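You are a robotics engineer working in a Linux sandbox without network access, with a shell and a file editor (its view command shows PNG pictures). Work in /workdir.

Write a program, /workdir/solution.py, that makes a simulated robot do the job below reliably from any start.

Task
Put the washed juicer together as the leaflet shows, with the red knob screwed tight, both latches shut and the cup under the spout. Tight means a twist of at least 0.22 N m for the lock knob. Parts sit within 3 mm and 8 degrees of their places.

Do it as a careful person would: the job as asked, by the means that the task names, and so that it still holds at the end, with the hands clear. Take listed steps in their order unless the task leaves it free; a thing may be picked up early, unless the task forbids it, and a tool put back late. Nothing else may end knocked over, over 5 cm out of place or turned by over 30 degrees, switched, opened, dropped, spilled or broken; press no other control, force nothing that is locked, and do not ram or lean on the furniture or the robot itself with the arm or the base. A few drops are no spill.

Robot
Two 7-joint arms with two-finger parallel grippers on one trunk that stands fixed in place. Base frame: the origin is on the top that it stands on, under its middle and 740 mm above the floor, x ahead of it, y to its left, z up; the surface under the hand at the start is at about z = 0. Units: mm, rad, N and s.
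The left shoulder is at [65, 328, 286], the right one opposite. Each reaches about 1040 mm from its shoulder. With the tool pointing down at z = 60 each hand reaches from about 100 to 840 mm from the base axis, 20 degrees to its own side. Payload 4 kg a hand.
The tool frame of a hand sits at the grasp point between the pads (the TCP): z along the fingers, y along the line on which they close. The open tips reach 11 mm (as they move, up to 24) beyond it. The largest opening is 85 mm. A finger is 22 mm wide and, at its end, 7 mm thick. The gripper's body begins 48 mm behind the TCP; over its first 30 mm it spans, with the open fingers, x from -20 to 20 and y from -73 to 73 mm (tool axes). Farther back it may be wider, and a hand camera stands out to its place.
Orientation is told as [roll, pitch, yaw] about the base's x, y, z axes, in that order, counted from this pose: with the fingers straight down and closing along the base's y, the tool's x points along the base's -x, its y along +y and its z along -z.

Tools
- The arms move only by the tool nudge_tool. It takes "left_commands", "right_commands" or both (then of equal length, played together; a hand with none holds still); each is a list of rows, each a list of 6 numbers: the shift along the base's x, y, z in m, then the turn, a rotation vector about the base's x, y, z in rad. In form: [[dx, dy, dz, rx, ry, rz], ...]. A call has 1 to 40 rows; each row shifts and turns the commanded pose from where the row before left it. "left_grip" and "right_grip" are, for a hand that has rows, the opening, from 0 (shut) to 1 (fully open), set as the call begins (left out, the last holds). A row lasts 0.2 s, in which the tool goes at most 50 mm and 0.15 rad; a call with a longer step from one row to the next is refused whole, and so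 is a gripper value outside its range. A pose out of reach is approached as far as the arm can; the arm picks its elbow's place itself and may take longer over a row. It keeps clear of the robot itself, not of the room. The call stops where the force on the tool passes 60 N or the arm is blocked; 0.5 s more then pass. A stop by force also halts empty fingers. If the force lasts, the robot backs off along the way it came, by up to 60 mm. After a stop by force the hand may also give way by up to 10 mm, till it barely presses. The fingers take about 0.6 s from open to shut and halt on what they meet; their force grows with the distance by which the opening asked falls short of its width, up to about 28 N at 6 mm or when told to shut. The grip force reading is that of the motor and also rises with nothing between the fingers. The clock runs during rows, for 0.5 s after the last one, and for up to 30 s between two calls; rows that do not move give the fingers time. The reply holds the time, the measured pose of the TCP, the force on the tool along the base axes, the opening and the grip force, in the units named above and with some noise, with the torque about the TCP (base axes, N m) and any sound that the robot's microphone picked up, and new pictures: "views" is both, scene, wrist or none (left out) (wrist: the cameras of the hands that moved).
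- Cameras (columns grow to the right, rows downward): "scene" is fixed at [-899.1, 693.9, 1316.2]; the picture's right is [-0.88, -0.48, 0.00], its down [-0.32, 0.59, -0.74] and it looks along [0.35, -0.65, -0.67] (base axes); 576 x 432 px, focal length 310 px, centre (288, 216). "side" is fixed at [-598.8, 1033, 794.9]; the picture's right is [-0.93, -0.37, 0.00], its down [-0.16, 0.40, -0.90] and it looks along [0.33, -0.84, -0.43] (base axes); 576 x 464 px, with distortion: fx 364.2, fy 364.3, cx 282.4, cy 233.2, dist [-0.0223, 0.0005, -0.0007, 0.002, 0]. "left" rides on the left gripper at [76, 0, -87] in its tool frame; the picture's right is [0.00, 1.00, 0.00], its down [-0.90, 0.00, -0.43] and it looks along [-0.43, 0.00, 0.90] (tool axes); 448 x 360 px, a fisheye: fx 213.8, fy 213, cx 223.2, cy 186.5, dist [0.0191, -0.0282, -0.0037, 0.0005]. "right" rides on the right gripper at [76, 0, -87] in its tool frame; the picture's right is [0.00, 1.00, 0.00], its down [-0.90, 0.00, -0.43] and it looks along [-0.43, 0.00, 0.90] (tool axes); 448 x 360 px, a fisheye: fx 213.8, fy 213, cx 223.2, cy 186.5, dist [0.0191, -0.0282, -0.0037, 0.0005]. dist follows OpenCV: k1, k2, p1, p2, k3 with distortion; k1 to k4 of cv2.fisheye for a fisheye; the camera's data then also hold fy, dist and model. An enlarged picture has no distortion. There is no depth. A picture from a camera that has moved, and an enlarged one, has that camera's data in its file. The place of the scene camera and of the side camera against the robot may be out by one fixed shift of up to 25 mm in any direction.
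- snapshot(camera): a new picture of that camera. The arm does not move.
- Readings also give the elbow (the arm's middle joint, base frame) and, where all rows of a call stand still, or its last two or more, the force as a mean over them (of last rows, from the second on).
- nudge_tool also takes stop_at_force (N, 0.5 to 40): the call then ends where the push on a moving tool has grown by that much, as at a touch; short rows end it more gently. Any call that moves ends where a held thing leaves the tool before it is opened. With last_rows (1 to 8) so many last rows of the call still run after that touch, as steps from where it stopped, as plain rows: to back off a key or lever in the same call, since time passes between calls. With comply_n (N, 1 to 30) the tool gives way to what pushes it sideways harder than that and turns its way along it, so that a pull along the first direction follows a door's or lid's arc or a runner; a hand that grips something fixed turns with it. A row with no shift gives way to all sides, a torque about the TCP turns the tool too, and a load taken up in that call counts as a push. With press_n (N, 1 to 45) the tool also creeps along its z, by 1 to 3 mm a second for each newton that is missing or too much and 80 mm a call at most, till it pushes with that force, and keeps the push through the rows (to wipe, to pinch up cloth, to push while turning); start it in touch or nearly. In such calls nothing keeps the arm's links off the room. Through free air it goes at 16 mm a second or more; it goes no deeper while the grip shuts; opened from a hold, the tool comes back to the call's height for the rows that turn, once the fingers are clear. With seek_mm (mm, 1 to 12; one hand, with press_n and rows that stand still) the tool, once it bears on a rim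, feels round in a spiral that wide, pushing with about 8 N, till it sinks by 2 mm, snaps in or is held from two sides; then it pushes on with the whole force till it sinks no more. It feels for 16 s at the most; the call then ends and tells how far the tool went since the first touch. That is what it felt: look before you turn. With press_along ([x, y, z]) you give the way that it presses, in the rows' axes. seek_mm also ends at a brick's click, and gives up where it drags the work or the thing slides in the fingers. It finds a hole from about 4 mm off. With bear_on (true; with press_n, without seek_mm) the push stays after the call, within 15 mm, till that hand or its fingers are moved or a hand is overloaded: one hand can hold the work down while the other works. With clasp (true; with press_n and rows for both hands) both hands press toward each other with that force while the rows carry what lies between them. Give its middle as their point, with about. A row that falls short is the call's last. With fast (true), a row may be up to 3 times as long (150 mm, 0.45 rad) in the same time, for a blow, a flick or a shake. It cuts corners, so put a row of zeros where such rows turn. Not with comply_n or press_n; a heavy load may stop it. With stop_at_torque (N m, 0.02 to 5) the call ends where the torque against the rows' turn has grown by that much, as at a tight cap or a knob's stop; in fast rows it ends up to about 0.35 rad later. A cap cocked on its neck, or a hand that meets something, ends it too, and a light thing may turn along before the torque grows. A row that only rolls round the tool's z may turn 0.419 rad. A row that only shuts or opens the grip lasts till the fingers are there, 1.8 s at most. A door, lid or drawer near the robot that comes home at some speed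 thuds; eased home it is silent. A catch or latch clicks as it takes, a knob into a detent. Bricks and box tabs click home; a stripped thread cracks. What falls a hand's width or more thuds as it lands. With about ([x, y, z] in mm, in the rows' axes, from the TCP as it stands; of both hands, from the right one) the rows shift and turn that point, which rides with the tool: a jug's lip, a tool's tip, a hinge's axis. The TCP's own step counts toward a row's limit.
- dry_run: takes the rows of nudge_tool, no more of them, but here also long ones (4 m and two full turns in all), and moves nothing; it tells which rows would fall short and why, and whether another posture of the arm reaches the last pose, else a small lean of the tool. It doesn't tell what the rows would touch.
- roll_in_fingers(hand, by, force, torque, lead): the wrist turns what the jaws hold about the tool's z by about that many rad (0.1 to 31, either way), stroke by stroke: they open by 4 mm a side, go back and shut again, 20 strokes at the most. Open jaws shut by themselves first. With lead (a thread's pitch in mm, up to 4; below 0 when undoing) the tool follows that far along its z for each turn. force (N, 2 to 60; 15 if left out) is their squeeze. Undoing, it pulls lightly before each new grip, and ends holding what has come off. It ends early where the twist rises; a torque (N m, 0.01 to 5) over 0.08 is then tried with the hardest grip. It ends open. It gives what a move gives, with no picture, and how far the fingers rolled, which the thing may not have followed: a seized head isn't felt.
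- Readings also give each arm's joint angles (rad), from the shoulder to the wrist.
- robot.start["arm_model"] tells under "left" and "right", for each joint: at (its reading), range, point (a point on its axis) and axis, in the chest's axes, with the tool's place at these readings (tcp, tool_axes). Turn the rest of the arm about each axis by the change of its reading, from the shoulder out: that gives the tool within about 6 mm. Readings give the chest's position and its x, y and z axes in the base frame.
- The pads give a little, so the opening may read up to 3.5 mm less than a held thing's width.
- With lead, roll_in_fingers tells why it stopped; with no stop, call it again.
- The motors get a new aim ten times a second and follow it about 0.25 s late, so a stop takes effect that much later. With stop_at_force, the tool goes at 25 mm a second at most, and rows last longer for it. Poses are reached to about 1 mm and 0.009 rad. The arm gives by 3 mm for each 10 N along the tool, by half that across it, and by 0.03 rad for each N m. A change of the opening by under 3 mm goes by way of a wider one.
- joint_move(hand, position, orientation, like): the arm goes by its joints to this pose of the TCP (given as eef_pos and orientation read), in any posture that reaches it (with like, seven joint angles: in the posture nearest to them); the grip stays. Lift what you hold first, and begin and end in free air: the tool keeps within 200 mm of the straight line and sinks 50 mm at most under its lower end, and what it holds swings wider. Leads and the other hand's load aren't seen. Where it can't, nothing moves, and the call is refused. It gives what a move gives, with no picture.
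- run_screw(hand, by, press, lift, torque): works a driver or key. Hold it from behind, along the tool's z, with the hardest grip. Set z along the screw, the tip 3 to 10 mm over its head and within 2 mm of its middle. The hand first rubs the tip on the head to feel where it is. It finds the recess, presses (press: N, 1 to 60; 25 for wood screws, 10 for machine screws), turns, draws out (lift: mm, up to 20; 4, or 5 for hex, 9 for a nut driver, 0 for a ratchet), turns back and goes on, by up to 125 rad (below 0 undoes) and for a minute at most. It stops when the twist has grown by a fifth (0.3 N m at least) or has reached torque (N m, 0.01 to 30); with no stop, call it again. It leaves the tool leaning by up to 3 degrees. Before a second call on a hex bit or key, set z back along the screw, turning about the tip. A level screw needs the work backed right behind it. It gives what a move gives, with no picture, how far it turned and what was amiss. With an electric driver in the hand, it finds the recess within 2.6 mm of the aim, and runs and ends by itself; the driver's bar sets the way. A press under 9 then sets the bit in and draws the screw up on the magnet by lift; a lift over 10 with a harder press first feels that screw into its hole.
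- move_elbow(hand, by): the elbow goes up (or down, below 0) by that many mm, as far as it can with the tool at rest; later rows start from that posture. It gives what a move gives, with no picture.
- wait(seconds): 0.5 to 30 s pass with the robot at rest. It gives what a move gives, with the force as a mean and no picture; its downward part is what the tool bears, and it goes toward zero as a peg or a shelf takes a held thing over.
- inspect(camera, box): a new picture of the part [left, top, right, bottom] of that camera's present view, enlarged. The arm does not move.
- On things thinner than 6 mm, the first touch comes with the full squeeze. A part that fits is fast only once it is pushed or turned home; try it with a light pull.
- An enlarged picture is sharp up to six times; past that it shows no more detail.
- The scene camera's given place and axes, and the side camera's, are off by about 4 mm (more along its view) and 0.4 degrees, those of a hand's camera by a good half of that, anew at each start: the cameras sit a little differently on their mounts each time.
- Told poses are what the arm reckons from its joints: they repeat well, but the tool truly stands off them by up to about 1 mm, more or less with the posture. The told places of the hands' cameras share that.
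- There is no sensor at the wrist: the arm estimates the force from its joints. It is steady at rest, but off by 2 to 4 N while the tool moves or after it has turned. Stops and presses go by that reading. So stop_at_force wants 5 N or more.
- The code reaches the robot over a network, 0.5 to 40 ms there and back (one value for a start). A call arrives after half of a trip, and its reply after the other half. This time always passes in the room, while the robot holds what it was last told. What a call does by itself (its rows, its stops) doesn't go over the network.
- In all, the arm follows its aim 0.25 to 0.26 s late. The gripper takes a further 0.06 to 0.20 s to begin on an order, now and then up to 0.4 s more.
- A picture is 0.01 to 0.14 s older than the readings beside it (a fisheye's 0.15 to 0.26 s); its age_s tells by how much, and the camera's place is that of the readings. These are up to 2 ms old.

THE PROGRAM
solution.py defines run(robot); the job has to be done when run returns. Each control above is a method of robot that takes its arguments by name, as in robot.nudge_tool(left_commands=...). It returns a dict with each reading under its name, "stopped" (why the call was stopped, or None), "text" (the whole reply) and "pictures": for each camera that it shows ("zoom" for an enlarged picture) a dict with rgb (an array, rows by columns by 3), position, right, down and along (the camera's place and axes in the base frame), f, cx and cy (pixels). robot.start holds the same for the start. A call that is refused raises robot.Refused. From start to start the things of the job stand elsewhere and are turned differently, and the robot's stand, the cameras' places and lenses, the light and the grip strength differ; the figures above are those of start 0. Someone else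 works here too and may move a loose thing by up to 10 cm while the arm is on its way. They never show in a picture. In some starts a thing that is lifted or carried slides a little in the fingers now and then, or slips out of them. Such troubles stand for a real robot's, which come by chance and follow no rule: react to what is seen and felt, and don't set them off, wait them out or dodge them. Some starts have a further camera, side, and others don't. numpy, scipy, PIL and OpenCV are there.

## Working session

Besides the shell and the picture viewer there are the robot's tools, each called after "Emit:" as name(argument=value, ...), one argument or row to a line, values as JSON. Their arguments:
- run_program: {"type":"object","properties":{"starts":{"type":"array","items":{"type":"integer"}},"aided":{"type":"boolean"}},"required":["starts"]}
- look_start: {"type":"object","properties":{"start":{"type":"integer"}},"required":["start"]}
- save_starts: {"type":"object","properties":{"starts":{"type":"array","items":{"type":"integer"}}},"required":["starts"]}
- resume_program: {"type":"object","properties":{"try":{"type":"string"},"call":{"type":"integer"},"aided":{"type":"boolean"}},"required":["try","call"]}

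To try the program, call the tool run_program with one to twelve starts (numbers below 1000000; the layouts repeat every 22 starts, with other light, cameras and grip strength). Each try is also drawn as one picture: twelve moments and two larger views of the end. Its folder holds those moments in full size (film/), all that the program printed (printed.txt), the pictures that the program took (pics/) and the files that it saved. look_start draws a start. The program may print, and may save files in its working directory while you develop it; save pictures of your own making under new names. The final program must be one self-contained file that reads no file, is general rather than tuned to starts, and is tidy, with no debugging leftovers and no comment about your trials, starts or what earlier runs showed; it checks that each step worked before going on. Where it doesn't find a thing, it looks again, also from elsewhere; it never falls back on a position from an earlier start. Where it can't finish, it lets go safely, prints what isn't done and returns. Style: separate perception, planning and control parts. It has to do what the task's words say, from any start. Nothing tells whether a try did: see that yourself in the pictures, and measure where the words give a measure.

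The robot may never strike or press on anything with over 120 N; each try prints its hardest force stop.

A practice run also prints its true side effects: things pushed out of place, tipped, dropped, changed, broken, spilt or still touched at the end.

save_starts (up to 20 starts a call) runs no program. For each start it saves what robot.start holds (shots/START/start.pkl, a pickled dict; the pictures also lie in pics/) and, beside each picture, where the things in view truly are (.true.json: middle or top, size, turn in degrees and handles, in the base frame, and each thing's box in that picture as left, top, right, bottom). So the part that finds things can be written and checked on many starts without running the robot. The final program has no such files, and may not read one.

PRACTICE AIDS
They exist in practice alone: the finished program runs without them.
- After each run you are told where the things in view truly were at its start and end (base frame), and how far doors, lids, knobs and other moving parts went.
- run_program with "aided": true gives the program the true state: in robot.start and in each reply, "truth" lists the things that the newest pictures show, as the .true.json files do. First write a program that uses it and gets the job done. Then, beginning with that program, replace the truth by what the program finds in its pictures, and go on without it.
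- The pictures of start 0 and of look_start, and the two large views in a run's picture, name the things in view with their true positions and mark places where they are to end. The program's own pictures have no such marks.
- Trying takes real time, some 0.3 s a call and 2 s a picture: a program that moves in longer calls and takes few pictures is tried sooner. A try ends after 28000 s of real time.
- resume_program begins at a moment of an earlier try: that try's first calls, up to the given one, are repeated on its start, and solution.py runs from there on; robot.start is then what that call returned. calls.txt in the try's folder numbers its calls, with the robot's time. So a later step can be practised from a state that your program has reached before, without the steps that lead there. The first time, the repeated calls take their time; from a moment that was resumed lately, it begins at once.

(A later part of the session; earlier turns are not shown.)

Emit:
run_program(
  starts=[89,91,93,96,98,101,102,103,105,106,108,109],
  aided=true,
)

```text
start 89: the program ran to its end; ended at 892 s after 416 calls; force stops 0; side effects: none; picture: runs/025_start89/film.png
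truly, at the start (base frame, mm): juicer motor unit middle [357.0, -219.0, 72.0], turned 91.0 degrees; pulp drawer middle [-35.0, -448.0, 39.0], turned 18.0 degrees; juice bowl middle [362.0, -471.0, 23.0], turned -94.0 degrees; seal collar middle [183.0, 50.0, 8.0], turned -134.0 degrees; drive coupling middle [144.0, -153.0, 8.0], turned -87.0 degrees; mesh basket middle [516.0, -22.0, 19.0], turned 100.0 degrees; juicer cover middle [387.0, 194.0, 40.0], turned -91.0 degrees; feed dish middle [312.0, 34.0, 15.0], turned -97.0 degrees; food pusher middle [50.0, 214.0, 43.0], turned 162.0 degrees; spout tip middle [172.0, -44.0, 13.0], turned -26.0 degrees; tasting cup middle [155.0, -435.0, 40.0], turned -41.0 degrees; lock knob middle [79.0, -516.0, 11.0], turned 24.0 degrees; left lid latch middle [391.0, -363.0, 106.0], turned to 30.0 degrees (shut 0.0, open 30.0); right lid latch middle [387.0, -130.0, 106.0], turned to 30.0 degrees (shut 0.0, open 30.0); juicer leaflet middle [597.0, -400.0, 133.0], turned -90.0 degrees; cane trough middle [450.0, 400.0, 12.0], turned -90.0 degrees
truly, at the end (base frame, mm): juicer motor unit middle [356.0, -220.0, 72.0], turned 91.0 degrees; pulp drawer middle [446.0, -246.0, 49.0], turned 91.0 degrees; juice bowl middle [361.0, -229.0, 118.0], turned 91.0 degrees; seal collar middle [321.0, -248.0, 106.0], turned 167.0 degrees; drive coupling middle [321.0, -248.0, 122.0], turned -29.0 degrees; mesh basket middle [321.0, -249.0, 137.0], turned 91.0 degrees; juicer cover middle [361.0, -247.0, 174.0], turned 91.0 degrees; feed dish middle [322.0, -247.0, 213.0], turned -137.0 degrees; food pusher middle [322.0, -248.0, 205.0], turned 148.0 degrees; spout tip middle [319.0, -147.0, 114.0], turned 92.0 degrees; tasting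 cup middle [317.0, -138.0, 48.0], turned 125.0 degrees; lock knob middle [320.0, -248.0, 141.0], turned 55.0 degrees; bridge bar middle [145.0, 693.0, 8.0], turned 0.0 degrees; thumb nut middle [145.0, 603.0, 8.0], turned -90.0 degrees; thumb nut middle [145.0, 547.0, 8.0], turned -90.0 degrees; thumb nut middle [145.0, 491.0, 8.0], turned -90.0 degrees
truly, parts that move: left lid latch turns from 0 (shut) to 30 (open) degrees: 30 at the start, -0 to 30 on the way, 0 at the end; right lid latch turns from 0 (shut) to 30 (open) degrees: 30 at the start, -0 to 30 on the way, 0 at the end
clock 892 real 1971 cpu 138 mem 292

start 91: the program ran to its end; ended at 794 s after 375 calls; force stops 0; side effects: none; picture: runs/025_start91/film.png
truly, at the start (base frame, mm): juicer motor unit middle [410.0, -242.0, 72.0], turned 89.0 degrees; pulp drawer middle [69.0, -459.0, 39.0], turned 172.0 degrees; juice bowl middle [420.0, -633.0, 23.0], turned -179.0 degrees; seal collar middle [177.0, -114.0, 8.0], turned 124.0 degrees; drive coupling middle [308.0, 136.0, 8.0], turned 23.0 degrees; mesh basket middle [470.0, -55.0, 19.0], turned -90.0 degrees; juicer cover middle [492.0, 113.0, 40.0], turned 96.0 degrees; feed dish middle [325.0, -55.0, 15.0], turned -90.0 degrees; food pusher middle [143.0, 123.0, 43.0], turned -71.0 degrees; spout tip middle [119.0, 36.0, 13.0], turned -159.0 degrees; tasting cup middle [186.0, -513.0, 40.0], turned 43.0 degrees; lock knob middle [344.0, -440.0, 11.0], turned 128.0 degrees; left lid latch middle [439.0, -387.0, 106.0], turned to 30.0 degrees (shut 0.0, open 30.0); right lid latch middle [444.0, -154.0, 106.0], turned to 30.0 degrees (shut 0.0, open 30.0); juicer leaflet middle [647.0, -450.0, 133.0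], turned -90.0 degrees
truly, at the end (base frame, mm): juicer motor unit middle [410.0, -242.0, 72.0], turned 89.0 degrees; pulp drawer middle [499.0, -273.0, 49.0], turned 89.0 degrees; juice bowl middle [414.0, -252.0, 118.0], turned 89.0 degrees; seal collar middle [374.0, -269.0, 106.0], turned 50.0 degrees; drive coupling middle [374.0, -269.0, 122.0], turned -31.0 degrees; mesh basket middle [374.0, -269.0, 137.0], turned -89.0 degrees; juicer cover middle [414.0, -270.0, 174.0], turned 89.0 degrees; feed dish middle [374.0, -270.0, 213.0], turned -119.0 degrees; food pusher middle [374.0, -270.0, 205.0], turned -127.0 degrees; spout tip middle [375.0, -168.0, 114.0], turned 91.0 degrees; tasting cup middle [375.0, -164.0, 48.0], turned -3.0 degrees; lock knob middle [373.0, -269.0, 141.0], turned 139.0 degrees; bridge bar middle [195.0, 643.0, 8.0], turned 0.0 degrees; bridge bar middle [195.0, 765.0, 8.0], turned 0.0 degrees; thumb nut middle [195.0, 553.0, 8.0], turned -90.0 degrees; thumb nut middle [195.0, 497.0, 8.0], turned -90.0 degrees
truly, parts that move: left lid latch turns from 0 (shut) to 30 (open) degrees: 30 at the start, -0 to 30 on the way, 0 at the end; right lid latch turns from 0 (shut) to 30 (open) degrees: 30 at the start, -0 to 30 on the way, 0 at the end
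clock 794 real 1878 cpu 119 mem 292

start 93: the program ran to its end; ended at 891 s after 393 calls; force stops 0; side effects: none; picture: runs/025_start93/film.png
truly, at the start (base frame, mm): juicer motor unit middle [368.0, 3.0, 72.0], turned 6.0 degrees; pulp drawer middle [145.0, -55.0, 39.0], turned 56.0 degrees; juice bowl middle [386.0, -294.0, 23.0], turned 171.0 degrees; seal collar middle [229.0, 500.0, 8.0], turned 11.0 degrees; drive coupling middle [135.0, 65.0, 8.0], turned 25.0 degrees; mesh basket middle [619.0, 150.0, 19.0], turned 101.0 degrees; juicer cover middle [462.0, 435.0, 40.0], turned -75.0 degrees; feed dish middle [314.0, 233.0, 15.0], turned -54.0 degrees; food pusher middle [243.0, 360.0, 43.0], turned 7.0 degrees; spout tip middle [92.0, 240.0, 13.0], turned -94.0 degrees; tasting cup middle [190.0, -390.0, 40.0], turned -165.0 degrees; lock knob middle [101.0, -202.0, 11.0], turned 172.0 degrees; right lid latch middle [459.0, -20.0, 106.0], turned to 30.0 degrees (shut 0.0, open 30.0); left lid latch middle [227.0, -43.0, 106.0], turned to 30.0 degrees (shut 0.0, open 30.0); cane trough middle [500.0, 650.0, 12.0], turned -90.0 degrees; cane trough middle [395.0, 650.0, 12.0], turned -90.0 degrees
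truly, at the end (base frame, mm): juicer motor unit middle [368.0, 3.0, 72.0], turned 6.0 degrees; pulp drawer middle [350.0, -88.0, 49.0], turned 6.0 degrees; juice bowl middle [358.0, -2.0, 118.0], turned 6.0 degrees; seal collar middle [337.0, 36.0, 106.0], turned -45.0 degrees; drive coupling middle [337.0, 36.0, 122.0], turned 66.0 degrees; mesh basket middle [337.0, 36.0, 137.0], turned 66.0 degrees; juicer cover middle [340.0, -4.0, 174.0], turned 6.0 degrees; feed dish middle [337.0, 36.0, 213.0], turned -17.0 degrees; food pusher middle [336.0, 35.0, 205.0], turned -15.0 degrees; spout tip middle [437.0, 46.0, 114.0], turned 6.0 degrees; lock knob middle [337.0, 37.0, 141.0], turned -145.0 degrees; thumb nut middle [195.0, 685.0, 8.0], turned -90.0 degrees; thumb nut middle [195.0, 741.0, 8.0], turned -90.0 degrees; crank middle [250.0, 594.0, 13.0], turned -90.0 degrees; thumb nut middle [195.0, 797.0, 8.0], turned -90.0 degrees; thumb nut middle [195.0, 853.0, 8.0], turned -90.0 degrees
truly, parts that move: right lid latch turns from 0 (shut) to 30 (open) degrees: 30 at the start, -0 to 30 on the way, 0 at the end; left lid latch turns from 0 (shut) to 30 (open) degrees: 30 at the start, -0 to 30 on the way, 0 at the end
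clock 891 real 2026 cpu 129 mem 293

start 96: the program ran to its end; ended at 898 s after 421 calls; force stops 0; side effects: none; picture: runs/025_start96/film.png
truly, at the start (base frame, mm): juicer motor unit middle [375.0, -307.0, 72.0], turned -92.0 degrees; pulp drawer middle [229.0, -526.0, 39.0], turned 15.0 degrees; juice bowl middle [417.0, -631.0, 23.0], turned 166.0 degrees; seal collar middle [160.0, -271.0, 8.0], turned 144.0 degrees; drive coupling middle [364.0, -141.0, 8.0], turned 0.0 degrees; mesh basket middle [637.0, -108.0, 19.0], turned 176.0 degrees; juicer cover middle [416.0, 128.0, 40.0], turned -81.0 degrees; feed dish middle [380.0, -47.0, 15.0], turned 178.0 degrees; food pusher middle [173.0, -130.0, 43.0], turned 100.0 degrees; spout tip middle [277.0, -22.0, 13.0], turned 133.0 degrees; tasting cup middle [198.0, -391.0, 40.0], turned 11.0 degrees; lock knob middle [124.0, -469.0, 11.0], turned -73.0 degrees; right lid latch middle [340.0, -394.0, 106.0], turned to 30.0 degrees (shut 0.0, open 30.0); left lid latch middle [349.0, -161.0, 106.0], turned to 30.0 degrees (shut 0.0, open 30.0); juicer leaflet middle [647.0, -450.0, 133.0], turned -90.0 degrees
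truly, at the end (base frame, mm): juicer motor unit middle [375.0, -307.0, 72.0], turned -92.0 degrees; pulp drawer middle [288.0, -276.0, 49.0], turned -92.0 degrees; juice bowl middle [372.0, -297.0, 118.0], turned -92.0 degrees; seal collar middle [413.0, -281.0, 106.0], turned 155.0 degrees; drive coupling middle [413.0, -281.0, 122.0], turned -92.0 degrees; mesh basket middle [413.0, -282.0, 137.0], turned 148.0 degrees; juicer cover middle [373.0, -279.0, 174.0], turned -93.0 degrees; feed dish middle [414.0, -280.0, 213.0], turned 148.0 degrees; food pusher middle [413.0, -281.0, 205.0], turned 52.0 degrees; spout tip middle [409.0, -382.0, 114.0], turned -91.0 degrees; tasting cup middle [409.0, -388.0, 48.0], turned -6.0 degrees; lock knob middle [413.0, -281.0, 141.0], turned 178.0 degrees; bridge bar middle [195.0, 643.0, 8.0], turned 0.0 degrees; bridge bar middle [195.0, 765.0, 8.0], turned 0.0 degrees; thumb nut middle [195.0, 553.0, 8.0], turned -90.0 degrees; thumb nut middle [195.0, 497.0, 8.0], turned -90.0 degrees
truly, parts that move: right lid latch turns from 0 (shut) to 30 (open) degrees: 30 at the start, -0 to 30 on the way, 0 at the end; left lid latch turns from 0 (shut) to 30 (open) degrees: 30 at the start, -0 to 30 on the way, 0 at the end
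clock 898 real 2034 cpu 137 mem 291

start 98: the program ran to its end; ended at 923 s after 426 calls; force stops 0; side effects: none; picture: runs/025_start98/film.png
truly, at the start (base frame, mm): juicer motor unit middle [344.0, -202.0, 72.0], turned -91.0 degrees; pulp drawer middle [96.0, -491.0, 39.0], turned -26.0 degrees; juice bowl middle [408.0, -581.0, 23.0], turned -86.0 degrees; seal collar middle [198.0, 190.0, 8.0], turned 179.0 degrees; drive coupling middle [152.0, -253.0, 8.0], turned -103.0 degrees; mesh basket middle [614.0, 38.0, 19.0], turned 7.0 degrees; juicer cover middle [433.0, 205.0, 40.0], turned -86.0 degrees; feed dish middle [274.0, 19.0, 15.0], turned -81.0 degrees; food pusher middle [13.0, 96.0, 43.0], turned 172.0 degrees; spout tip middle [161.0, -378.0, 13.0], turned -140.0 degrees; tasting cup middle [142.0, -88.0, 40.0], turned -131.0 degrees; lock knob middle [276.0, -394.0, 11.0], turned 44.0 degrees; right lid latch middle [312.0, -290.0, 106.0], turned to 30.0 degrees (shut 0.0, open 30.0); left lid latch middle [314.0, -57.0, 106.0], turned to 30.0 degrees (shut 0.0, open 30.0); juicer leaflet middle [650.0, -303.0, 133.0], turned -90.0 degrees
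truly, at the end (base frame, mm): juicer motor unit middle [344.0, -202.0, 72.0], turned -91.0 degrees; pulp drawer middle [256.0, -174.0, 49.0], turned -91.0 degrees; juice bowl middle [341.0, -192.0, 118.0], turned -90.0 degrees; seal collar middle [381.0, -174.0, 106.0], turned 134.0 degrees; drive coupling middle [381.0, -175.0, 122.0], turned -31.0 degrees; mesh basket middle [380.0, -175.0, 137.0], turned -31.0 degrees; juicer cover middle [341.0, -174.0, 174.0], turned -90.0 degrees; feed dish middle [382.0, -174.0, 213.0], turned -22.0 degrees; food pusher middle [382.0, -175.0, 205.0], turned 82.0 degrees; spout tip middle [380.0, -276.0, 114.0], turned -91.0 degrees; tasting cup middle [379.0, -282.0, 48.0], turned -72.0 degrees; lock knob middle [381.0, -174.0, 141.0], turned 40.0 degrees; thumb nut middle [195.0, 653.0, 8.0], turned -90.0 degrees; bridge bar middle [195.0, 743.0, 8.0], turned 0.0 degrees; thumb nut middle [195.0, 597.0, 8.0], turned -90.0 degrees; thumb nut middle [195.0, 541.0, 8.0], turned -90.0 degrees
truly, parts that move: right lid latch turns from 0 (shut) to 30 (open) degrees: 30 at the start, -0 to 30 on the way, 0 at the end; left lid latch turns from 0 (shut) to 30 (open) degrees: 30 at the start, -0 to 30 on the way, 0 at the end
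clock 923 real 2096 cpu 132 mem 292

start 101: the program ran to its end; ended at 881 s after 425 calls; force stops 0; side effects: none; picture: runs/025_start101/film.png
truly, at the start (base frame, mm): juicer motor unit middle [391.0, -125.0, 72.0], turned -5.0 degrees; pulp drawer middle [116.0, -442.0, 39.0], turned 103.0 degrees; juice bowl middle [415.0, -368.0, 23.0], turned -90.0 degrees; seal collar middle [237.0, 53.0, 8.0], turned -4.0 degrees; drive coupling middle [148.0, 383.0, 8.0], turned -179.0 degrees; mesh basket middle [605.0, 72.0, 19.0], turned -160.0 degrees; juicer cover middle [315.0, 332.0, 40.0], turned -93.0 degrees; feed dish middle [342.0, 106.0, 15.0], turned 91.0 degrees; food pusher middle [93.0, 124.0, 43.0], turned 167.0 degrees; spout tip middle [217.0, -193.0, 13.0], turned 52.0 degrees; tasting cup middle [52.0, -201.0, 40.0], turned 165.0 degrees; lock knob middle [221.0, -276.0, 11.0], turned 35.0 degrees; right lid latch middle [477.0, -164.0, 106.0], turned to 30.0 degrees (shut 0.0, open 30.0); left lid latch middle [245.0, -145.0, 106.0], turned to 30.0 degrees (shut 0.0, open 30.0); juicer leaflet middle [647.0, -250.0, 133.0], turned -90.0 degrees
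truly, at the end (base frame, mm): juicer motor unit middle [391.0, -125.0, 72.0], turned -5.0 degrees; pulp drawer middle [357.0, -213.0, 49.0], turned -6.0 degrees; juice bowl middle [381.0, -128.0, 118.0], turned -4.0 degrees; seal collar middle [367.0, -87.0, 106.0], turned 9.0 degrees; drive coupling middle [367.0, -86.0, 122.0], turned 175.0 degrees; mesh basket middle [367.0, -85.0, 137.0], turned 175.0 degrees; juicer cover middle [363.0, -126.0, 174.0], turned -4.0 degrees; feed dish middle [366.0, -87.0, 213.0], turned 101.0 degrees; food pusher middle [367.0, -87.0, 205.0], turned -80.0 degrees; spout tip middle [468.0, -94.0, 114.0], turned -4.0 degrees; tasting cup middle [474.0, -94.0, 48.0], turned -50.0 degrees; lock knob middle [367.0, -86.0, 141.0], turned 38.0 degrees; thumb nut middle [195.0, 697.0, 8.0], turned -90.0 degrees; thumb nut middle [195.0, 641.0, 8.0], turned -90.0 degrees; thumb nut middle [195.0, 753.0, 8.0], turned -90.0 degrees; thumb nut middle [195.0, 585.0, 8.0], turned -90.0 degrees
truly, parts that move: right lid latch turns from 0 (shut) to 30 (open) degrees: 30 at the start, -0 to 30 on the way, 0 at the end; left lid latch turns from 0 (shut) to 30 (open) degrees: 30 at the start, -0 to 30 on the way, 0 at the end
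Trying again: the feed dish slipped out of the fingers.
clock 881 real 2001 cpu 142 mem 290

start 102: the program ran to its end; ended at 778 s after 380 calls; force stops 0; side effects: none; picture: runs/025_start102/film.png
truly, at the start (base frame, mm): juicer motor unit middle [379.0, -217.0, 72.0], turned -89.0 degrees; pulp drawer middle [83.0, -533.0, 39.0], turned 57.0 degrees; juice bowl middle [350.0, -475.0, 23.0], turned -87.0 degrees; seal collar middle [122.0, 121.0, 8.0], turned -79.0 degrees; drive coupling middle [90.0, -56.0, 8.0], turned 88.0 degrees; mesh basket middle [584.0, -4.0, 19.0], turned -108.0 degrees; juicer cover middle [401.0, 208.0, 40.0], turned -73.0 degrees; feed dish middle [359.0, 4.0, 15.0], turned -94.0 degrees; food pusher middle [217.0, 287.0, 43.0], turned 88.0 degrees; spout tip middle [248.0, 71.0, 13.0], turned 1.0 degrees; tasting cup middle [195.0, -140.0, 40.0], turned -83.0 degrees; lock knob middle [212.0, -347.0, 11.0], turned -69.0 degrees; left lid latch middle [345.0, -73.0, 106.0], turned to 30.0 degrees (shut 0.0, open 30.0); right lid latch middle [349.0, -306.0, 106.0], turned to 30.0 degrees (shut 0.0, open 30.0); juicer leaflet middle [647.0, -327.0, 133.0], turned -90.0 degrees; crank middle [249.0, 394.0, 13.0], turned -90.0 degrees
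truly, at the end (base frame, mm): juicer motor unit middle [379.0, -217.0, 72.0], turned -89.0 degrees; pulp drawer middle [290.0, -190.0, 49.0], turned -89.0 degrees; juice bowl middle [375.0, -207.0, 118.0], turned -89.0 degrees; seal collar middle [414.0, -188.0, 106.0], turned -172.0 degrees; drive coupling middle [415.0, -188.0, 122.0], turned 91.0 degrees; mesh basket middle [416.0, -187.0, 137.0], turned -89.0 degrees; juicer cover middle [374.0, -189.0, 174.0], turned -89.0 degrees; feed dish middle [414.0, -188.0, 213.0], turned -49.0 degrees; food pusher middle [415.0, -187.0, 205.0], turned 30.0 degrees; spout tip middle [417.0, -289.0, 114.0], turned -89.0 degrees; tasting cup middle [417.0, -294.0, 48.0], turned -68.0 degrees; lock knob middle [415.0, -188.0, 141.0], turned -71.0 degrees; thumb nut middle [195.0, 653.0, 8.0], turned -90.0 degrees; bridge bar middle [195.0, 743.0, 8.0], turned 0.0 degrees; thumb nut middle [195.0, 597.0, 8.0], turned -90.0 degrees; thumb nut middle [195.0, 541.0, 8.0], turned -90.0 degrees
truly, parts that move: left lid latch turns from 0 (shut) to 30 (open) degrees: 30 at the start, -0 to 30 on the way, 0 at the end; right lid latch turns from 0 (shut) to 30 (open) degrees: 30 at the start, -0 to 30 on the way, 0 at the end
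clock 778 real 1760 cpu 121 mem 293

start 103: the program ran to its end; ended at 494 s after 201 calls; force stops 0; side effects: none; picture: runs/025_start103/film.png
truly, at the start (base frame, mm): juicer motor unit middle [323.0, -334.0, 72.0], turned -97.0 degrees; pulp drawer middle [145.0, -742.0, 39.0], turned -163.0 degrees; juice bowl middle [334.0, -589.0, 23.0], turned -92.0 degrees; seal collar middle [26.0, -112.0, 8.0], turned -165.0 degrees; drive coupling middle [87.0, -14.0, 8.0], turned -82.0 degrees; mesh basket middle [575.0, -174.0, 19.0], turned 63.0 degrees; juicer cover middle [429.0, 86.0, 40.0], turned 90.0 degrees; feed dish middle [269.0, -86.0, 15.0], turned -74.0 degrees; food pusher middle [186.0, 113.0, 43.0], turned -36.0 degrees; spout tip middle [50.0, -233.0, 13.0], turned -7.0 degrees; tasting cup middle [92.0, -519.0, 40.0], turned -113.0 degrees; lock knob middle [42.0, -448.0, 11.0], turned -168.0 degrees; right lid latch middle [281.0, -418.0, 106.0], turned to 30.0 degrees (shut 0.0, open 30.0); left lid latch middle [310.0, -186.0, 106.0], turned to 30.0 degrees (shut 0.0, open 30.0); juicer leaflet middle [590.0, -515.0, 133.0], turned -90.0 degrees
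truly, at the end (base frame, mm): juicer motor unit middle [366.0, -278.0, 72.0], turned -69.0 degrees; pulp drawer middle [210.0, -411.0, 45.0], turned -176.0 degrees; juice bowl middle [334.0, -589.0, 23.0], turned -92.0 degrees; seal collar middle [26.0, -112.0, 8.0], turned -165.0 degrees; drive coupling middle [87.0, -14.0, 8.0], turned -82.0 degrees; mesh basket middle [575.0, -174.0, 19.0], turned 63.0 degrees; juicer cover middle [429.0, 86.0, 40.0], turned 90.0 degrees; feed dish middle [269.0, -86.0, 15.0], turned -74.0 degrees; food pusher middle [186.0, 113.0, 43.0], turned -36.0 degrees; spout tip middle [50.0, -233.0, 13.0], turned -7.0 degrees; tasting cup middle [92.0, -519.0, 40.0], turned -113.0 degrees; lock knob middle [42.0, -448.0, 11.0], turned -168.0 degrees; bridge bar middle [145.0, 593.0, 8.0], turned 0.0 degrees; white bearing block middle [152.0, 860.0, 26.0], turned -90.0 degrees; thumb nut middle [145.0, 503.0, 8.0], turned -90.0 degrees; gear guard middle [460.0, 785.0, 82.0], turned -90.0 degrees
truly, parts that move: right lid latch turns from 0 (shut) to 30 (open) degrees: 30 at the start, 30 to 30 on the way, 30 at the end; left lid latch turns from 0 (shut) to 30 (open) degrees: 30 at the start, 24.6 to 30 on the way, 24.6 at the end
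Trying again: the pulp drawer slipped out of the fingers.
Trying again: the right hand was stopped: stopped in row 7 (right hand): the force on the tool changed by as much as was asked; the commanded pose now lies on the row's line, as far along as the tool got.
Trying again: the pulp drawer slipped out of the fingers.
Giving up, not found: pulp drawer. Not done: fit the pulp drawer; fit the cup; fit the bowl; fit the spout tip; fit the seal collar; fit the coupling; fit the basket; fit the lock knob; fit the cover; shut the latch by the spout; shut the latch opposite the spout; fit the feed dish; fit the pusher.
clock 494 real 1157 cpu 336 mem 374

start 105: the program ran to its end; ended at 591 s after 389 calls; force stops 0; side effects: none; picture: runs/025_start105/film.png
truly, at the start (base frame, mm): juicer motor unit middle [368.0, -233.0, 72.0], turned -86.0 degrees; pulp drawer middle [133.0, -467.0, 39.0], turned 7.0 degrees; juice bowl middle [415.0, -468.0, 23.0], turned -90.0 degrees; seal collar middle [126.0, -41.0, 8.0], turned 132.0 degrees; drive coupling middle [138.0, -132.0, 8.0], turned -39.0 degrees; mesh basket middle [641.0, 3.0, 19.0], turned -55.0 degrees; juicer cover middle [443.0, 219.0, 40.0], turned -95.0 degrees; feed dish middle [365.0, 8.0, 15.0], turned -162.0 degrees; food pusher middle [106.0, 125.0, 43.0], turned 21.0 degrees; spout tip middle [176.0, 151.0, 13.0], turned -1.0 degrees; tasting cup middle [247.0, -518.0, 40.0], turned -149.0 degrees; lock knob middle [176.0, -253.0, 11.0], turned -178.0 degrees; right lid latch middle [342.0, -324.0, 106.0], turned to 30.0 degrees (shut 0.0, open 30.0); juicer leaflet middle [645.0, -341.0, 133.0], turned -89.0 degrees; left lid latch middle [327.0, -91.0, 106.0],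 turned to 30.0 degrees (shut 0.0, open 30.0); crank middle [249.0, 394.0, 13.0], turned -90.0 degrees
truly, at the end (base frame, mm): juicer motor unit middle [368.0, -233.0, 72.0], turned -86.0 degrees; pulp drawer middle [277.0, -213.0, 49.0], turned -87.0 degrees; juice bowl middle [364.0, -223.0, 118.0], turned -86.0 degrees; seal collar middle [402.0, -203.0, 106.0], turned 106.0 degrees; drive coupling middle [138.0, -132.0, 8.0], turned -39.0 degrees; mesh basket middle [641.0, 3.0, 19.0], turned -55.0 degrees; juicer cover middle [443.0, 219.0, 40.0], turned -95.0 degrees; feed dish middle [365.0, 8.0, 15.0], turned -162.0 degrees; food pusher middle [106.0, 125.0, 43.0], turned 21.0 degrees; spout tip middle [409.0, -303.0, 114.0], turned -87.0 degrees; tasting cup middle [410.0, -310.0, 48.0], turned -25.0 degrees; lock knob middle [176.0, -253.0, 11.0], turned -178.0 degrees; thumb nut middle [195.0, 653.0, 8.0], turned -90.0 degrees; bridge bar middle [195.0, 743.0, 8.0], turned 0.0 degrees; thumb nut middle [195.0, 597.0, 8.0], turned -90.0 degrees; thumb nut middle [195.0, 541.0, 8.0], turned -90.0 degrees
truly, parts that move: right lid latch turns from 0 (shut) to 30 (open) degrees: 30 at the start, 30 to 30 on the way, 30 at the end; left lid latch turns from 0 (shut) to 30 (open) degrees: 30 at the start, 30 to 30 on the way, 30 at the end
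Trying again: the coupling is not where it was.
Trying again: the coupling is not where it was.
Trying again: there is no way to handle the coupling.
Trying again: there is no way to handle the coupling.
Trying again: there is no way to handle the coupling.
Trying again: there is no way to handle the coupling.
Trying again: there is no way to handle the coupling.
Trying again: there is no way to handle the coupling.
Trying again: there is no way to handle the coupling.
Trying again: there is no way to handle the coupling.
Trying again: there is no way to handle the coupling.
Trying again: there is no way to handle the coupling.
Trying again: there is no way to handle the coupling.
Trying again: there is no way to handle the coupling.
Giving up, too many tries failed. Not done: fit the coupling; fit the basket; fit the lock knob; fit the cover; shut the latch by the spout; shut the latch opposite the spout; fit the feed dish; fit the pusher.
clock 591 real 1227 cpu 107 mem 293

start 106: the program ran to its end; ended at 915 s after 418 calls; force stops 0; side effects: none; picture: runs/025_start106/film.png
truly, at the start (base frame, mm): juicer motor unit middle [328.0, -277.0, 72.0], turned -172.0 degrees; pulp drawer middle [215.0, -501.0, 39.0], turned -15.0 degrees; juice bowl middle [384.0, -549.0, 23.0], turned 174.0 degrees; seal collar middle [243.0, 107.0, 8.0], turned -142.0 degrees; drive coupling middle [146.0, -148.0, 8.0], turned 8.0 degrees; mesh basket middle [438.0, -55.0, 19.0], turned 150.0 degrees; juicer cover middle [420.0, 185.0, 40.0], turned -94.0 degrees; feed dish middle [202.0, -34.0, 15.0], turned -110.0 degrees; food pusher middle [243.0, 222.0, 43.0], turned 158.0 degrees; spout tip middle [105.0, 85.0, 13.0], turned 94.0 degrees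; tasting cup middle [103.0, -234.0, 40.0], turned -176.0 degrees; lock knob middle [81.0, -43.0, 11.0], turned -68.0 degrees; left lid latch middle [466.0, -225.0, 106.0], turned to 30.0 degrees (shut 0.0, open 30.0); right lid latch middle [235.0, -259.0, 106.0], turned to 30.0 degrees (shut 0.0, open 30.0); juicer leaflet middle [597.0, -400.0, 133.0], turned -90.0 degrees; cane trough middle [450.0, 400.0, 12.0], turned -90.0 degrees
truly, at the end (base frame, mm): juicer motor unit middle [328.0, -277.0, 72.0], turned -172.0 degrees; pulp drawer middle [342.0, -184.0, 49.0], turned -171.0 degrees; juice bowl middle [337.0, -272.0, 118.0], turned -171.0 degrees; seal collar middle [360.0, -309.0, 106.0], turned 166.0 degrees; drive coupling middle [361.0, -309.0, 122.0], turned 68.0 degrees; mesh basket middle [360.0, -309.0, 137.0], turned 128.0 degrees; juicer cover middle [355.0, -270.0, 174.0], turned -171.0 degrees; feed dish middle [360.0, -310.0, 213.0], turned 2.0 degrees; food pusher middle [361.0, -309.0, 205.0], turned 91.0 degrees; spout tip middle [261.0, -325.0, 114.0], turned -170.0 degrees; tasting cup middle [253.0, -324.0, 48.0], turned -49.0 degrees; lock knob middle [361.0, -309.0, 141.0], turned -88.0 degrees; bridge bar middle [145.0, 693.0, 8.0], turned 0.0 degrees; thumb nut middle [145.0, 603.0, 8.0], turned -90.0 degrees; bridge bar middle [145.0, 815.0, 8.0], turned 0.0 degrees; thumb nut middle [145.0, 547.0, 8.0], turned -90.0 degrees
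truly, parts that move: left lid latch turns from 0 (shut) to 30 (open) degrees: 30 at the start, -0 to 30 on the way, 0 at the end; right lid latch turns from 0 (shut) to 30 (open) degrees: 30 at the start, -0 to 30 on the way, 0 at the end
clock 915 real 1955 cpu 131 mem 294

start 108: the program ran to its end; ended at 786 s after 381 calls; force stops 0; side effects: none; picture: runs/025_start108/film.png
truly, at the start (base frame, mm): juicer motor unit middle [372.0, -431.0, 72.0], turned -176.0 degrees; pulp drawer middle [238.0, -739.0, 39.0], turned 97.0 degrees; juice bowl middle [429.0, -727.0, 23.0], turned -179.0 degrees; seal collar middle [145.0, -38.0, 8.0], turned -33.0 degrees; drive coupling middle [185.0, -376.0, 8.0], turned -71.0 degrees; mesh basket middle [477.0, -190.0, 19.0], turned -94.0 degrees; juicer cover middle [404.0, 14.0, 40.0], turned -97.0 degrees; feed dish middle [313.0, -180.0, 15.0], turned -173.0 degrees; food pusher middle [75.0, -226.0, 43.0], turned -28.0 degrees; spout tip middle [198.0, -527.0, 13.0], turned 52.0 degrees; tasting cup middle [36.0, -584.0, 40.0], turned 133.0 degrees; lock knob middle [78.0, -503.0, 11.0], turned 114.0 degrees; right lid latch middle [281.0, -406.0, 106.0], turned to 30.0 degrees (shut 0.0, open 30.0); left lid latch middle [514.0, -390.0, 106.0], turned to 30.0 degrees (shut 0.0, open 30.0); juicer leaflet middle [646.0, -543.0, 133.0], turned -89.0 degrees; cane trough middle [500.0, 250.0, 12.0], turned -90.0 degrees
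truly, at the end (base frame, mm): juicer motor unit middle [372.0, -431.0, 72.0], turned -176.0 degrees; pulp drawer middle [394.0, -341.0, 49.0], turned -176.0 degrees; juice bowl middle [382.0, -427.0, 118.0], turned -176.0 degrees; seal collar middle [402.0, -466.0, 106.0], turned -119.0 degrees; drive coupling middle [402.0, -466.0, 122.0], turned -56.0 degrees; mesh basket middle [403.0, -467.0, 137.0], turned -116.0 degrees; juicer cover middle [400.0, -426.0, 174.0], turned -176.0 degrees; feed dish middle [403.0, -466.0, 213.0], turned 132.0 degrees; food pusher middle [403.0, -466.0, 205.0], turned 141.0 degrees; spout tip middle [302.0, -472.0, 114.0], turned -176.0 degrees; tasting cup middle [297.0, -473.0, 48.0], turned -148.0 degrees; lock knob middle [402.0, -466.0, 141.0], turned 163.0 degrees; black bearing block middle [202.0, 755.0, 18.0], turned -90.0 degrees; bridge bar middle [195.0, 665.0, 8.0], turned 0.0 degrees; bridge bar middle [195.0, 543.0, 8.0], turned 0.0 degrees; right lid latch middle [314.0, -404.0, 115.0], turned to 0.0 degrees (shut 0.0, open 30.0)
truly, parts that move: right lid latch turns from 0 (shut) to 30 (open) degrees: 30 at the start, -0 to 30 on the way, 0 at the end; left lid latch turns from 0 (shut) to 30 (open) degrees: 30 at the start, -0 to 30 on the way, 0 at the end
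clock 786 real 1762 cpu 114 mem 291

start 109: the program ran to its end; ended at 812 s after 411 calls; force stops 0; side effects: none; picture: runs/025_start109/film.png
truly, at the start (base frame, mm): juicer motor unit middle [395.0, -686.0, 72.0], turned -98.0 degrees; pulp drawer middle [129.0, -1021.0, 39.0], turned -160.0 degrees; juice bowl middle [422.0, -965.0, 23.0], turned -90.0 degrees; seal collar middle [193.0, -389.0, 8.0], turned 69.0 degrees; drive coupling middle [210.0, -558.0, 8.0], turned 83.0 degrees; mesh basket middle [391.0, -466.0, 19.0], turned -7.0 degrees; juicer cover middle [399.0, -289.0, 40.0], turned -79.0 degrees; feed dish middle [167.0, -702.0, 15.0], turned 44.0 degrees; food pusher middle [84.0, -514.0, 43.0], turned 85.0 degrees; spout tip middle [177.0, -321.0, 13.0], turned -16.0 degrees; tasting cup middle [233.0, -887.0, 40.0], turned -147.0 degrees; lock knob middle [154.0, -820.0, 11.0], turned -149.0 degrees; cane trough middle [500.0, -50.0, 12.0], turned -90.0 degrees; cane trough middle [395.0, -50.0, 12.0], turned -90.0 degrees; crank middle [250.0, -106.0, 13.0], turned -90.0 degrees; cane mill leaflet middle [647.0, 100.0, 133.0], turned -90.0 degrees
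truly, at the end (base frame, mm): juicer motor unit middle [395.0, -686.0, 72.0], turned -98.0 degrees; pulp drawer middle [311.0, -647.0, 49.0], turned -98.0 degrees; juice bowl middle [393.0, -675.0, 118.0], turned -97.0 degrees; seal collar middle [435.0, -663.0, 106.0], turned -89.0 degrees; drive coupling middle [435.0, -663.0, 122.0], turned 142.0 degrees; mesh basket middle [436.0, -663.0, 137.0], turned 22.0 degrees; juicer cover middle [395.0, -658.0, 174.0], turned -97.0 degrees; feed dish middle [434.0, -663.0, 213.0], turned 38.0 degrees; food pusher middle [434.0, -662.0, 205.0], turned 18.0 degrees; spout tip middle [421.0, -763.0, 114.0], turned -98.0 degrees; tasting cup middle [421.0, -768.0, 48.0], turned -123.0 degrees; lock knob middle [435.0, -663.0, 141.0], turned -130.0 degrees; right lid latch middle [356.0, -737.0, 115.0], turned to 0.0 degrees (shut 0.0, open 30.0); left lid latch middle [379.0, -571.0, 115.0], turned to 0.0 degrees (shut 0.0, open 30.0); white bearing block middle [202.0, 675.0, 26.0], turned -90.0 degrees; black bearing block middle [202.0, 620.0, 18.0], turned -90.0 degrees
truly, parts that move: right lid latch turns from 0 (shut) to 30 (open) degrees: 30 at the start, -0 to 30 on the way, 0 at the end; left lid latch turns from 0 (shut) to 30 (open) degrees: 30 at the start, -0 to 30 on the way, 0 at the end
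Trying again: the cup slipped out of the fingers.
clock 812 real 1792 cpu 121 mem 290
```

```bash
cd /workdir && grep -v "^      \." runs/025_start105/log.txt | grep -n -i -A40 "plan coupling" | head -90 | cut -c1-220
```

```text
(no output)
```

```bash
cd /workdir && grep -v "^      \." runs/025_start103/log.txt | grep -v "^TRUTH" | grep -v revisit | cut -c1-220
```

```text
[37 t47 c7] found motor unit #0 at[ 363.66 -314.98    0.  ] s0.80 n1094 err[ 0.98 -4.26  0.  ] yaw-0.1 tilt0.0/0 age0
[37 t47 c10] found bowl #0 at[ 375.18 -576.42    0.  ] s0.83 n1194 err[ 0.66 -4.23 -0.5 ] yaw0.3 tilt0.0/0 age0 0.000
[37 t47 c16] leaflet #0 at[597.2  457.58   0.  ] s0.94 n363 
[37 t47 c16] leaflet #0 at[ 592.36 -513.62    0.  ] s0.96 n461 
[37 t47 c16] leaflet #0 at[  568.52 -1090.43     0.  ] s0.72 n182 
[37 t47 c18] found feed dish #0 at[268.61 -86.11   0.  ] s0.70 n511 err[-0.39 -0.11  0.  ] yaw0.0 tilt0.0/0 age0 0.000
[37 t47 c19] found basket #0 at[ 573.71 -173.62    0.  ] s0.82 n534 err[-1.29  0.38  0.  ] yaw2.6 tilt0.0/0 age0 0.000
[37 t47 c20] found cover #0 at[387.22  86.47   0.  ] s0.75 n804 err[-1.78  0.47  0.  ] yaw-0.0 tilt0.0/0 age0 0.000
[37 t47 c25] found pulp drawer #0 at[ 148.   -759.28    0.  ] s0.65 n306 err[-0.94 -4.89  0.  ] yaw0.6 tilt0.0/0 age0 0.000
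[37 t47 c25] found seal collar #0 at[  26.07 -113.25    0.  ] s0.84 n214 err[ 0.07 -1.25 -0.5 ] yaw0.0 tilt0.0/0 age0 0.000
[37 t47 c25] found cup #0 at[  92.04 -523.91    0.  ] s0.72 n181 err[ 0.04 -4.91  0.  ] yaw0.0 tilt0.0/0 age0 0.000
[37 t47 c27] found pusher #0 at[185.91 113.26   0.  ] s0.77 n243 err[-0.09  0.26  0.  ] yaw0.0 tilt0.0/0 age0 0.000
[37 t47 c27] found lock knob #0 at[  40.4  -453.59    0.  ] s0.76 n138 err[-1.6  -5.59  0.  ] yaw0.0 tilt0.0/0 age0 0.000
[37 t47 c28] found coupling #0 at[ 87.89 -13.51   0.  ] s0.71 n211 err[0.89 0.49 0.  ] yaw-3.7 tilt0.0/0 age0 0.000
[37 t47 c30] found spout tip #0 at[  48.8  -235.29    0.  ] s0.81 n88 err[-1.2  -2.29 -0.5 ] yaw2.2 tilt0.0/0 age0 0.000
[37 t47 c33] plan pulp drawer right 26.500 [ 0.  0. 95.] [ -2.38 -30.7   84.12] [ 0.5   0.   -0.87] 2.500 [[-69.47   8.63 100.  ]  [-69.47   8.63   2.5 ]] 18.500 True
[50 t99 c35] calibrated right motor unit #1 at[ 362.03 -311.03    0.02] s0.85 n0 err[-0.55 -0.32  0.07] yaw-0.0 tilt0.1/0 age0 [1.51 1.43 3.47] [-0.05 -0.04 -0.04]
[53 t106 c35] sight pulp drawer #2 at[ 146.18 -755.1    -0.91] s0.76 n709 err[-2.5  -0.71 -0.89] yaw0.7 tilt0.4/0 age0
[55 t107 c36] sight pulp drawer #3 at[ 145.9  -754.42   -1.27] s0.71 n703 err[-2.61 -0.2  -1.18] yaw0.5 tilt0.6/0 age0
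[57 t111 c36] shut 2.800 2.500 30.500
[58 t113 c36] MISHAP the pulp drawer slipped out of the fingers
[70 t128 c39] found pulp drawer #3 at[ 146.17 -757.96    0.  ] s0.62 n490 err[-1.05 -2.37  0.  ] yaw0.4 tilt0.0/0 age0 0.000
[70 t128 c42] found pulp drawer #3 at[ 294.15 -963.95   39.8 ] s0.66 n271 err[ 163.48 -182.06    0.8 ] yaw-104.5 tilt90.0/0 age0 1.571
[70 t128 c44] found pulp drawer #3 at[ 145.03 -758.44   78.  ] s0.54 n476 err[-2.53 -2.94  0.  ] yaw166.0 tilt180.0/0 age0 3.142
[70 t128 c47] found pulp drawer - 1.571
[70 t128 c50] found pulp drawer #3 at[ 109.02 -768.37   39.8 ] s0.56 n393 err[-0.76 -2.59  0.8 ] yaw1.2 tilt90.0/0 age0 1.571
[70 t128 c54] found pulp drawer - 1.012
[70 t128 c57] found pulp drawer - 2.409
[70 t128 c57] plan pulp drawer right 26.500 [ 0.  0. 95.] [ -2.38 -30.7   84.12] [ 0.5   0.   -0.87] 2.500 [[-44.66   5.49 100.  ]  [-44.66   5.49   2.5 ]] 18.500 True
[73 t157 c58] sight pulp drawer #4 at[ 145.95 -755.97   -0.93] s0.79 n572 err[-1.22 -0.29 -0.95] yaw0.3 tilt0.1/0 age0
[75 t159 c58] sight pulp drawer #5 at[ 146.69 -755.92   -0.84] s0.70 n651 err[-0.44 -0.21 -0.87] yaw0.3 tilt0.2/0 age0
[77 t162 c58] shut 2.800 2.500 30.600
[79 t164 c59] load pulp drawer #6 at[ 147.52 -754.61   94.15] s0.82 n446 err[ 0.35  0.31 -0.72] yaw1.1 tilt1.5/0 age0 slid [ 1.69 -0.11  0.37] [-0.28 -1.43 -1.02] 2.800
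[84 t182 c60] load pulp drawer #7 at[ 204.56 -292.16  106.24] s0.68 n464 err[-1.23  1.08 -0.76] yaw0.8 tilt0.9/3 age0 slid [-0.78  0.61  2.87] [-0.4  -0.63 -1.03] 2.800
[86 t182 c61] assembly motor unit #8 at[ 362.37 -311.14   -0.56] s0.76 n1187 err[-0.35 -0.23 -0.52] yaw-0.1 tilt0.2/0 age0
[86 t182 c61] mate motor unit #8 at[ 362.53 -311.31   -0.73] s0.76 n1075 err[-0.24 -0.32 -0.69] yaw-0.1 tilt0.2/0 age0
[86 t182 c61] aim 3.098 0.016
[88 t185 c61] MISHAP the right hand was stopped: stopped in row 7 (right hand): the force on the tool changed by as much as was asked; the commanded pose now lies on the row's line, as far along as the tool got
[91 t199 c63] MISHAP the pulp drawer slipped out of the fingers
[103 t214 c68] found pulp drawer - 0.000
[103 t214 c71] found pulp drawer - 1.571
[103 t214 c75] found pulp drawer - 3.142
[103 t214 c78] found pulp drawer - 1.571
[103 t214 c81] found pulp drawer - 1.571
[103 t214 c86] found pulp drawer - 1.012
[103 t214 c90] found pulp drawer - 2.409
[138 t281 c99] found pulp drawer - 0.000
[138 t281 c107] found pulp drawer - 1.571
[138 t281 c112] found pulp drawer - 3.142
[138 t281 c118] found pulp drawer - 1.571
[138 t281 c127] found pulp drawer - 1.571
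[138 t281 c134] found pulp drawer - 1.012
[138 t281 c141] found pulp drawer - 2.409
[174 t391 c154] found pulp drawer - 0.000
[174 t391 c166] found pulp drawer - 1.571
[174 t391 c175] found pulp drawer - 3.142
[174 t391 c185] found pulp drawer - 1.571
[174 t391 c197] found pulp drawer - 1.571
[174 t391 c206] found pulp drawer - 1.012
[174 t391 c216] found pulp drawer - 2.409
[200 t460 c239] found pulp drawer - 0.000
[200 t460 c257] found pulp drawer - 1.571
[200 t460 c271] found pulp drawer - 3.142
[200 t460 c286] found pulp drawer - 1.571
[200 t460 c305] found pulp drawer - 1.571
[200 t460 c323] found pulp drawer - 1.012
[200 t460 c336] found pulp drawer - 2.409
[200 t460 c336] GIVING UP not found: pulp drawer
```

```bash
cd /workdir && grep -n "^      \. \(7[6-9]\|8[0-9]\|9[0-3]\) " runs/025_start103/log.txt | cut -c1-330; echo; grep -v "^      \." runs/025_start105/log.txt | grep -v "^TRUTH" | grep -n "coupling\|MISHAP" | cut -c1-220 | head -60
```

```text
110:      . 76 t161.3 nudge_tool {'right_commands': '9rows sum[0.93, -0.29, -37.81, 0.0, -0.0, -0.0]', 'stop_at_force': 10} p[ 141.9 -725.5   83.2] F[1.3 0.7 1.2] T[-0.19 -0.02  0.07] w26.8/0.0 q[-0.93  0.66  0.1   1.92  0.6   0.83 -2.35] {"right joints allow a turn about the tool's z of": [2.269, -5.934]}
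111:      . 77 t162.4 nudge_tool {'right_commands': '1rows sum[0.0, 0.0, 0.0, 0.0, 0.0, 0.0]', 'right_grip': 0.0} p[ 141.8 -725.5   83.2] F[1.4 0.3 1.4] T[-0.17 -0.02  0.03] w2.8/30.6 q[-0.93  0.66  0.1   1.92  0.6   0.83 -2.35] {"right joints allow a turn about the tool's z of": [2.269, -5.934]}
113:      . 78 t164.3 nudge_tool {'right_commands': '7rows sum[-0.37, -0.09, 95.09, -0.0, 0.0, 0.0]'} p[ 141.7 -725.2  178.1] F[ 1.8  0.3 -0.1] T[-0.16  0.32 -0.28] w2.8/30.6 q[-0.95  0.48  0.07  1.84  0.54  1.07 -2.21] {"right joints allow a turn about the tool's z of": [2.618, -5.934]}
114:      . 79 t164.3 inspect {'camera': 'right', 'box': [116, 148, 276, 308]}  
116:      . 80 joint_move {'hand': 'right', 'position': [173.66, -316.66, 268.26], 'orientation': [-0.01, 0.54, 1.07], 'like': [-0.82, -0.25, -1.27, 2.2, 0.1, 1.44, -2.49]} REFUSED it found no way there; nothing moved
117:      . 81 t170.5 joint_move {'hand': 'right', 'position': [178.09, -326.5, 293.26], 'orientation': [-0.01, 0.54, 0.96], 'like': [-0.84, -0.25, -1.17, 2.13, 0.11, 1.54, -2.48]} p[ 178.1 -326.3  292.9] F[2.1 0.  2.3] T[ 0.09  0.23 -0.22] w2.8/30.3 q[-0.86 -0.19 -1.21  2.1   0.15  1.54 -2.53] {}
118:      . 82 t179.8 joint_move {'hand': 'right', 'position': [168.95, -297.33, 218.26], 'orientation': [-0.01, 0.55, 1.31], 'like': [2.21, 0.27, 1.52, 2.32, 0.08, 1.24, -2.5]} p[ 168.6 -297.8  217.5] F[2.6 0.9 1. ] T[-0.01  0.3  -0.18] w2.8/30.8 q[ 2.32  0.23  1.66  2.35  0.13  1.24 -2.5 ] {}
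119:      . 83 t181.5 joint_move {'hand': 'right', 'position': [175.55, -284.06, 193.26], 'orientation': [-0.02, 0.55, 1.43], 'like': [2.05, 0.3, 1.27, 2.35, 0.08, 1.12, -2.49]} p[ 175.3 -283.9  193.2] F[ 2.5 -0.5  2.4] T[ 0.06  0.29 -0.13] w2.8/31.2 q[ 2.07  0.23  1.28  2.38  0.14  1.13 -2.55] {}
120:      . 84 t181.5 inspect {'camera': 'right', 'box': [116, 146, 278, 307]}  
122:      . 85 t181.5 inspect {'camera': 'right', 'box': [41, 104, 238, 301]}  
123:      . 86 t181.5 inspect {'camera': 'right', 'box': [119, 157, 234, 272]}  
127:      . 87 t183.6 nudge_tool {'right_commands': '1rows sum[1.31, -1.16, 2.56, 0.02, -0.0, 0.0]'} p[ 176.4 -285.4  196.1] F[2.2 0.8 2.4] T[-0.02  0.36 -0.23] w2.8/30.9 q[ 2.11  0.18  1.31  2.38  0.17  1.14 -2.58] {"right joints allow a turn about the tool's z of": [0.175, -5.236]}
128:      . 88 t185.4 nudge_tool {'right_commands': '21rows sum[0.21, 0.34, -97.84, -0.0, -0.0, -0.0]', 'stop_at_force': 12} p[ 176.  -285.8  177.8] F[-1.1  0.5 -0.2] T[-0.16 -0.09  0.07] w2.8/31.0 q[ 2.    0.28  1.25  2.41  0.1   1.05 -2.49] {'stopped': "stopped in row 7 (right hand): the force on the tool changed by as much as
130:      . 89 joint_move {'hand': 'right', 'position': [272.47, -235.45, 236.13], 'orientation': [-0.0, 0.04, -2.2], 'like': [0.39, -0.12, 0.0, 2.22, -0.03, 1.01, 0.57]} REFUSED it found no way there; nothing moved
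131:      . 90 joint_move {'hand': 'right', 'position': [259.0, -243.31, 227.8], 'orientation': [-0.0, 0.07, -2.58], 'like': [0.39, -0.18, -0.0, 2.3, -0.02, 0.95, 0.18]} REFUSED it found no way there; nothing moved
132:      . 91 t199.0 joint_move {'hand': 'right', 'position': [245.43, -250.94, 219.47], 'orientation': [-0.0, 0.12, -2.96], 'like': [0.44, -0.24, -0.0, 2.37, 0.03, 0.89, -0.28]} p[ 233.4 -248.4  206.5] F[ 1.   1.7 -0.7] T[-0.32  0.29  0.  ] w0.0/29.1 q[ 0.57 -0.26  0.    2.44  0.12  0.83 -0.66] {'stopped': 'stopped (right hand
134:      . 92 t200.1 nudge_tool {'right_commands': '1rows sum[0.0, 0.0, 0.0, 0.0, 0.0, 0.0]', 'right_grip': 0.12} p[ 233.4 -248.4  206.5] F[ 1.2  1.7 -0.8] T[-0.35  0.33  0.01] w10.0/0.0 q[ 0.57 -0.26  0.    2.44  0.12  0.83 -0.66] {"right joints allow a turn about the tool's z of": [4.538, -4.887]}
135:      . 93 t201.4 nudge_tool {'right_commands': '4rows sum[-0.95, -0.01, 25.92, 0.0, 0.0, 0.0]'} p[ 232.3 -248.   232.5] F[ 1.9  0.2 -0.4] T[ 0.07  0.37 -0.04] w10.0/0.1 q[ 0.57 -0.31  0.    2.37  0.1   0.95 -0.64] {"right joints allow a turn about the tool's z of": [4.538, -4.887]}

14:[36 t53 c34] found coupling #0 at[ 63.18 167.15   0.  ] s0.90 n94 err[-74.82 299.15  -0.  ] yaw6.5 tilt0.0/0 age0 0.000
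69:[166 t295 c64] revisit coupling #28 at[ 71.78 177.51   0.  ] s0.14 n71 err[-66.22 309.51  -0.  ] yaw-27.0 tilt0.0/0 age0
71:[166 t295 c64] MISHAP the coupling is not where it was
78:[180 t317 c67] found coupling #28 at[ 90.54 153.62   0.  ] s0.90 n118 err[-47.46 285.62  -0.  ] yaw-21.2 tilt0.0/0 age0 0.000
81:[186 t339 c67] revisit coupling #28 at[ 79.44 159.59   0.  ] s0.20 n133 err[-58.56 291.59  -0.  ] yaw-29.3 tilt0.0/0 age0
83:[186 t339 c67] MISHAP the coupling is not where it was
90:[199 t362 c73] found coupling - 0.000
91:[199 t362 c76] found coupling #28 at[42.28  6.87 16.  ] s0.58 n25 err[-95.72 138.87  -0.  ] yaw-21.0 tilt180.0/0 age0 3.142
118:[244 t433 c88] revisit coupling #41 at[45.6   8.13 16.  ] s0.32 n33 err[-92.4  140.13   0.  ] yaw-7.0 tilt180.0/0 age0
132:[266 t458 c92] MISHAP there is no way to handle the coupling
133:[278 t474 c92] revisit coupling #48 at[46.46  3.73 16.  ] s0.31 n30 err[-91.54 135.73  -0.  ] yaw9.0 tilt180.0/0 age0
138:[278 t474 c94] MISHAP there is no way to handle the coupling
139:[289 t485 c94] revisit coupling #48 at[46.87  2.1  16.  ] s0.30 n30 err[-91.13 134.1   -0.  ] yaw24.0 tilt180.0/0 age0
143:[289 t485 c96] MISHAP there is no way to handle the coupling
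144:[300 t496 c96] revisit coupling #48 at[47.35 -7.45 16.  ] s0.28 n24 err[-90.65 124.55  -0.  ] yaw5.6 tilt180.0/0 age0
148:[300 t496 c97] MISHAP there is no way to handle the coupling
150:[311 t507 c99] MISHAP there is no way to handle the coupling
152:[322 t517 c100] MISHAP there is no way to handle the coupling
153:[333 t527 c101] MISHAP there is no way to handle the coupling
154:[344 t538 c102] MISHAP there is no way to handle the coupling
155:[355 t550 c103] MISHAP there is no way to handle the coupling
156:[366 t562 c105] MISHAP there is no way to handle the coupling
157:[377 t574 c106] MISHAP there is no way to handle the coupling
158:[388 t587 c107] MISHAP there is no way to handle the coupling
```

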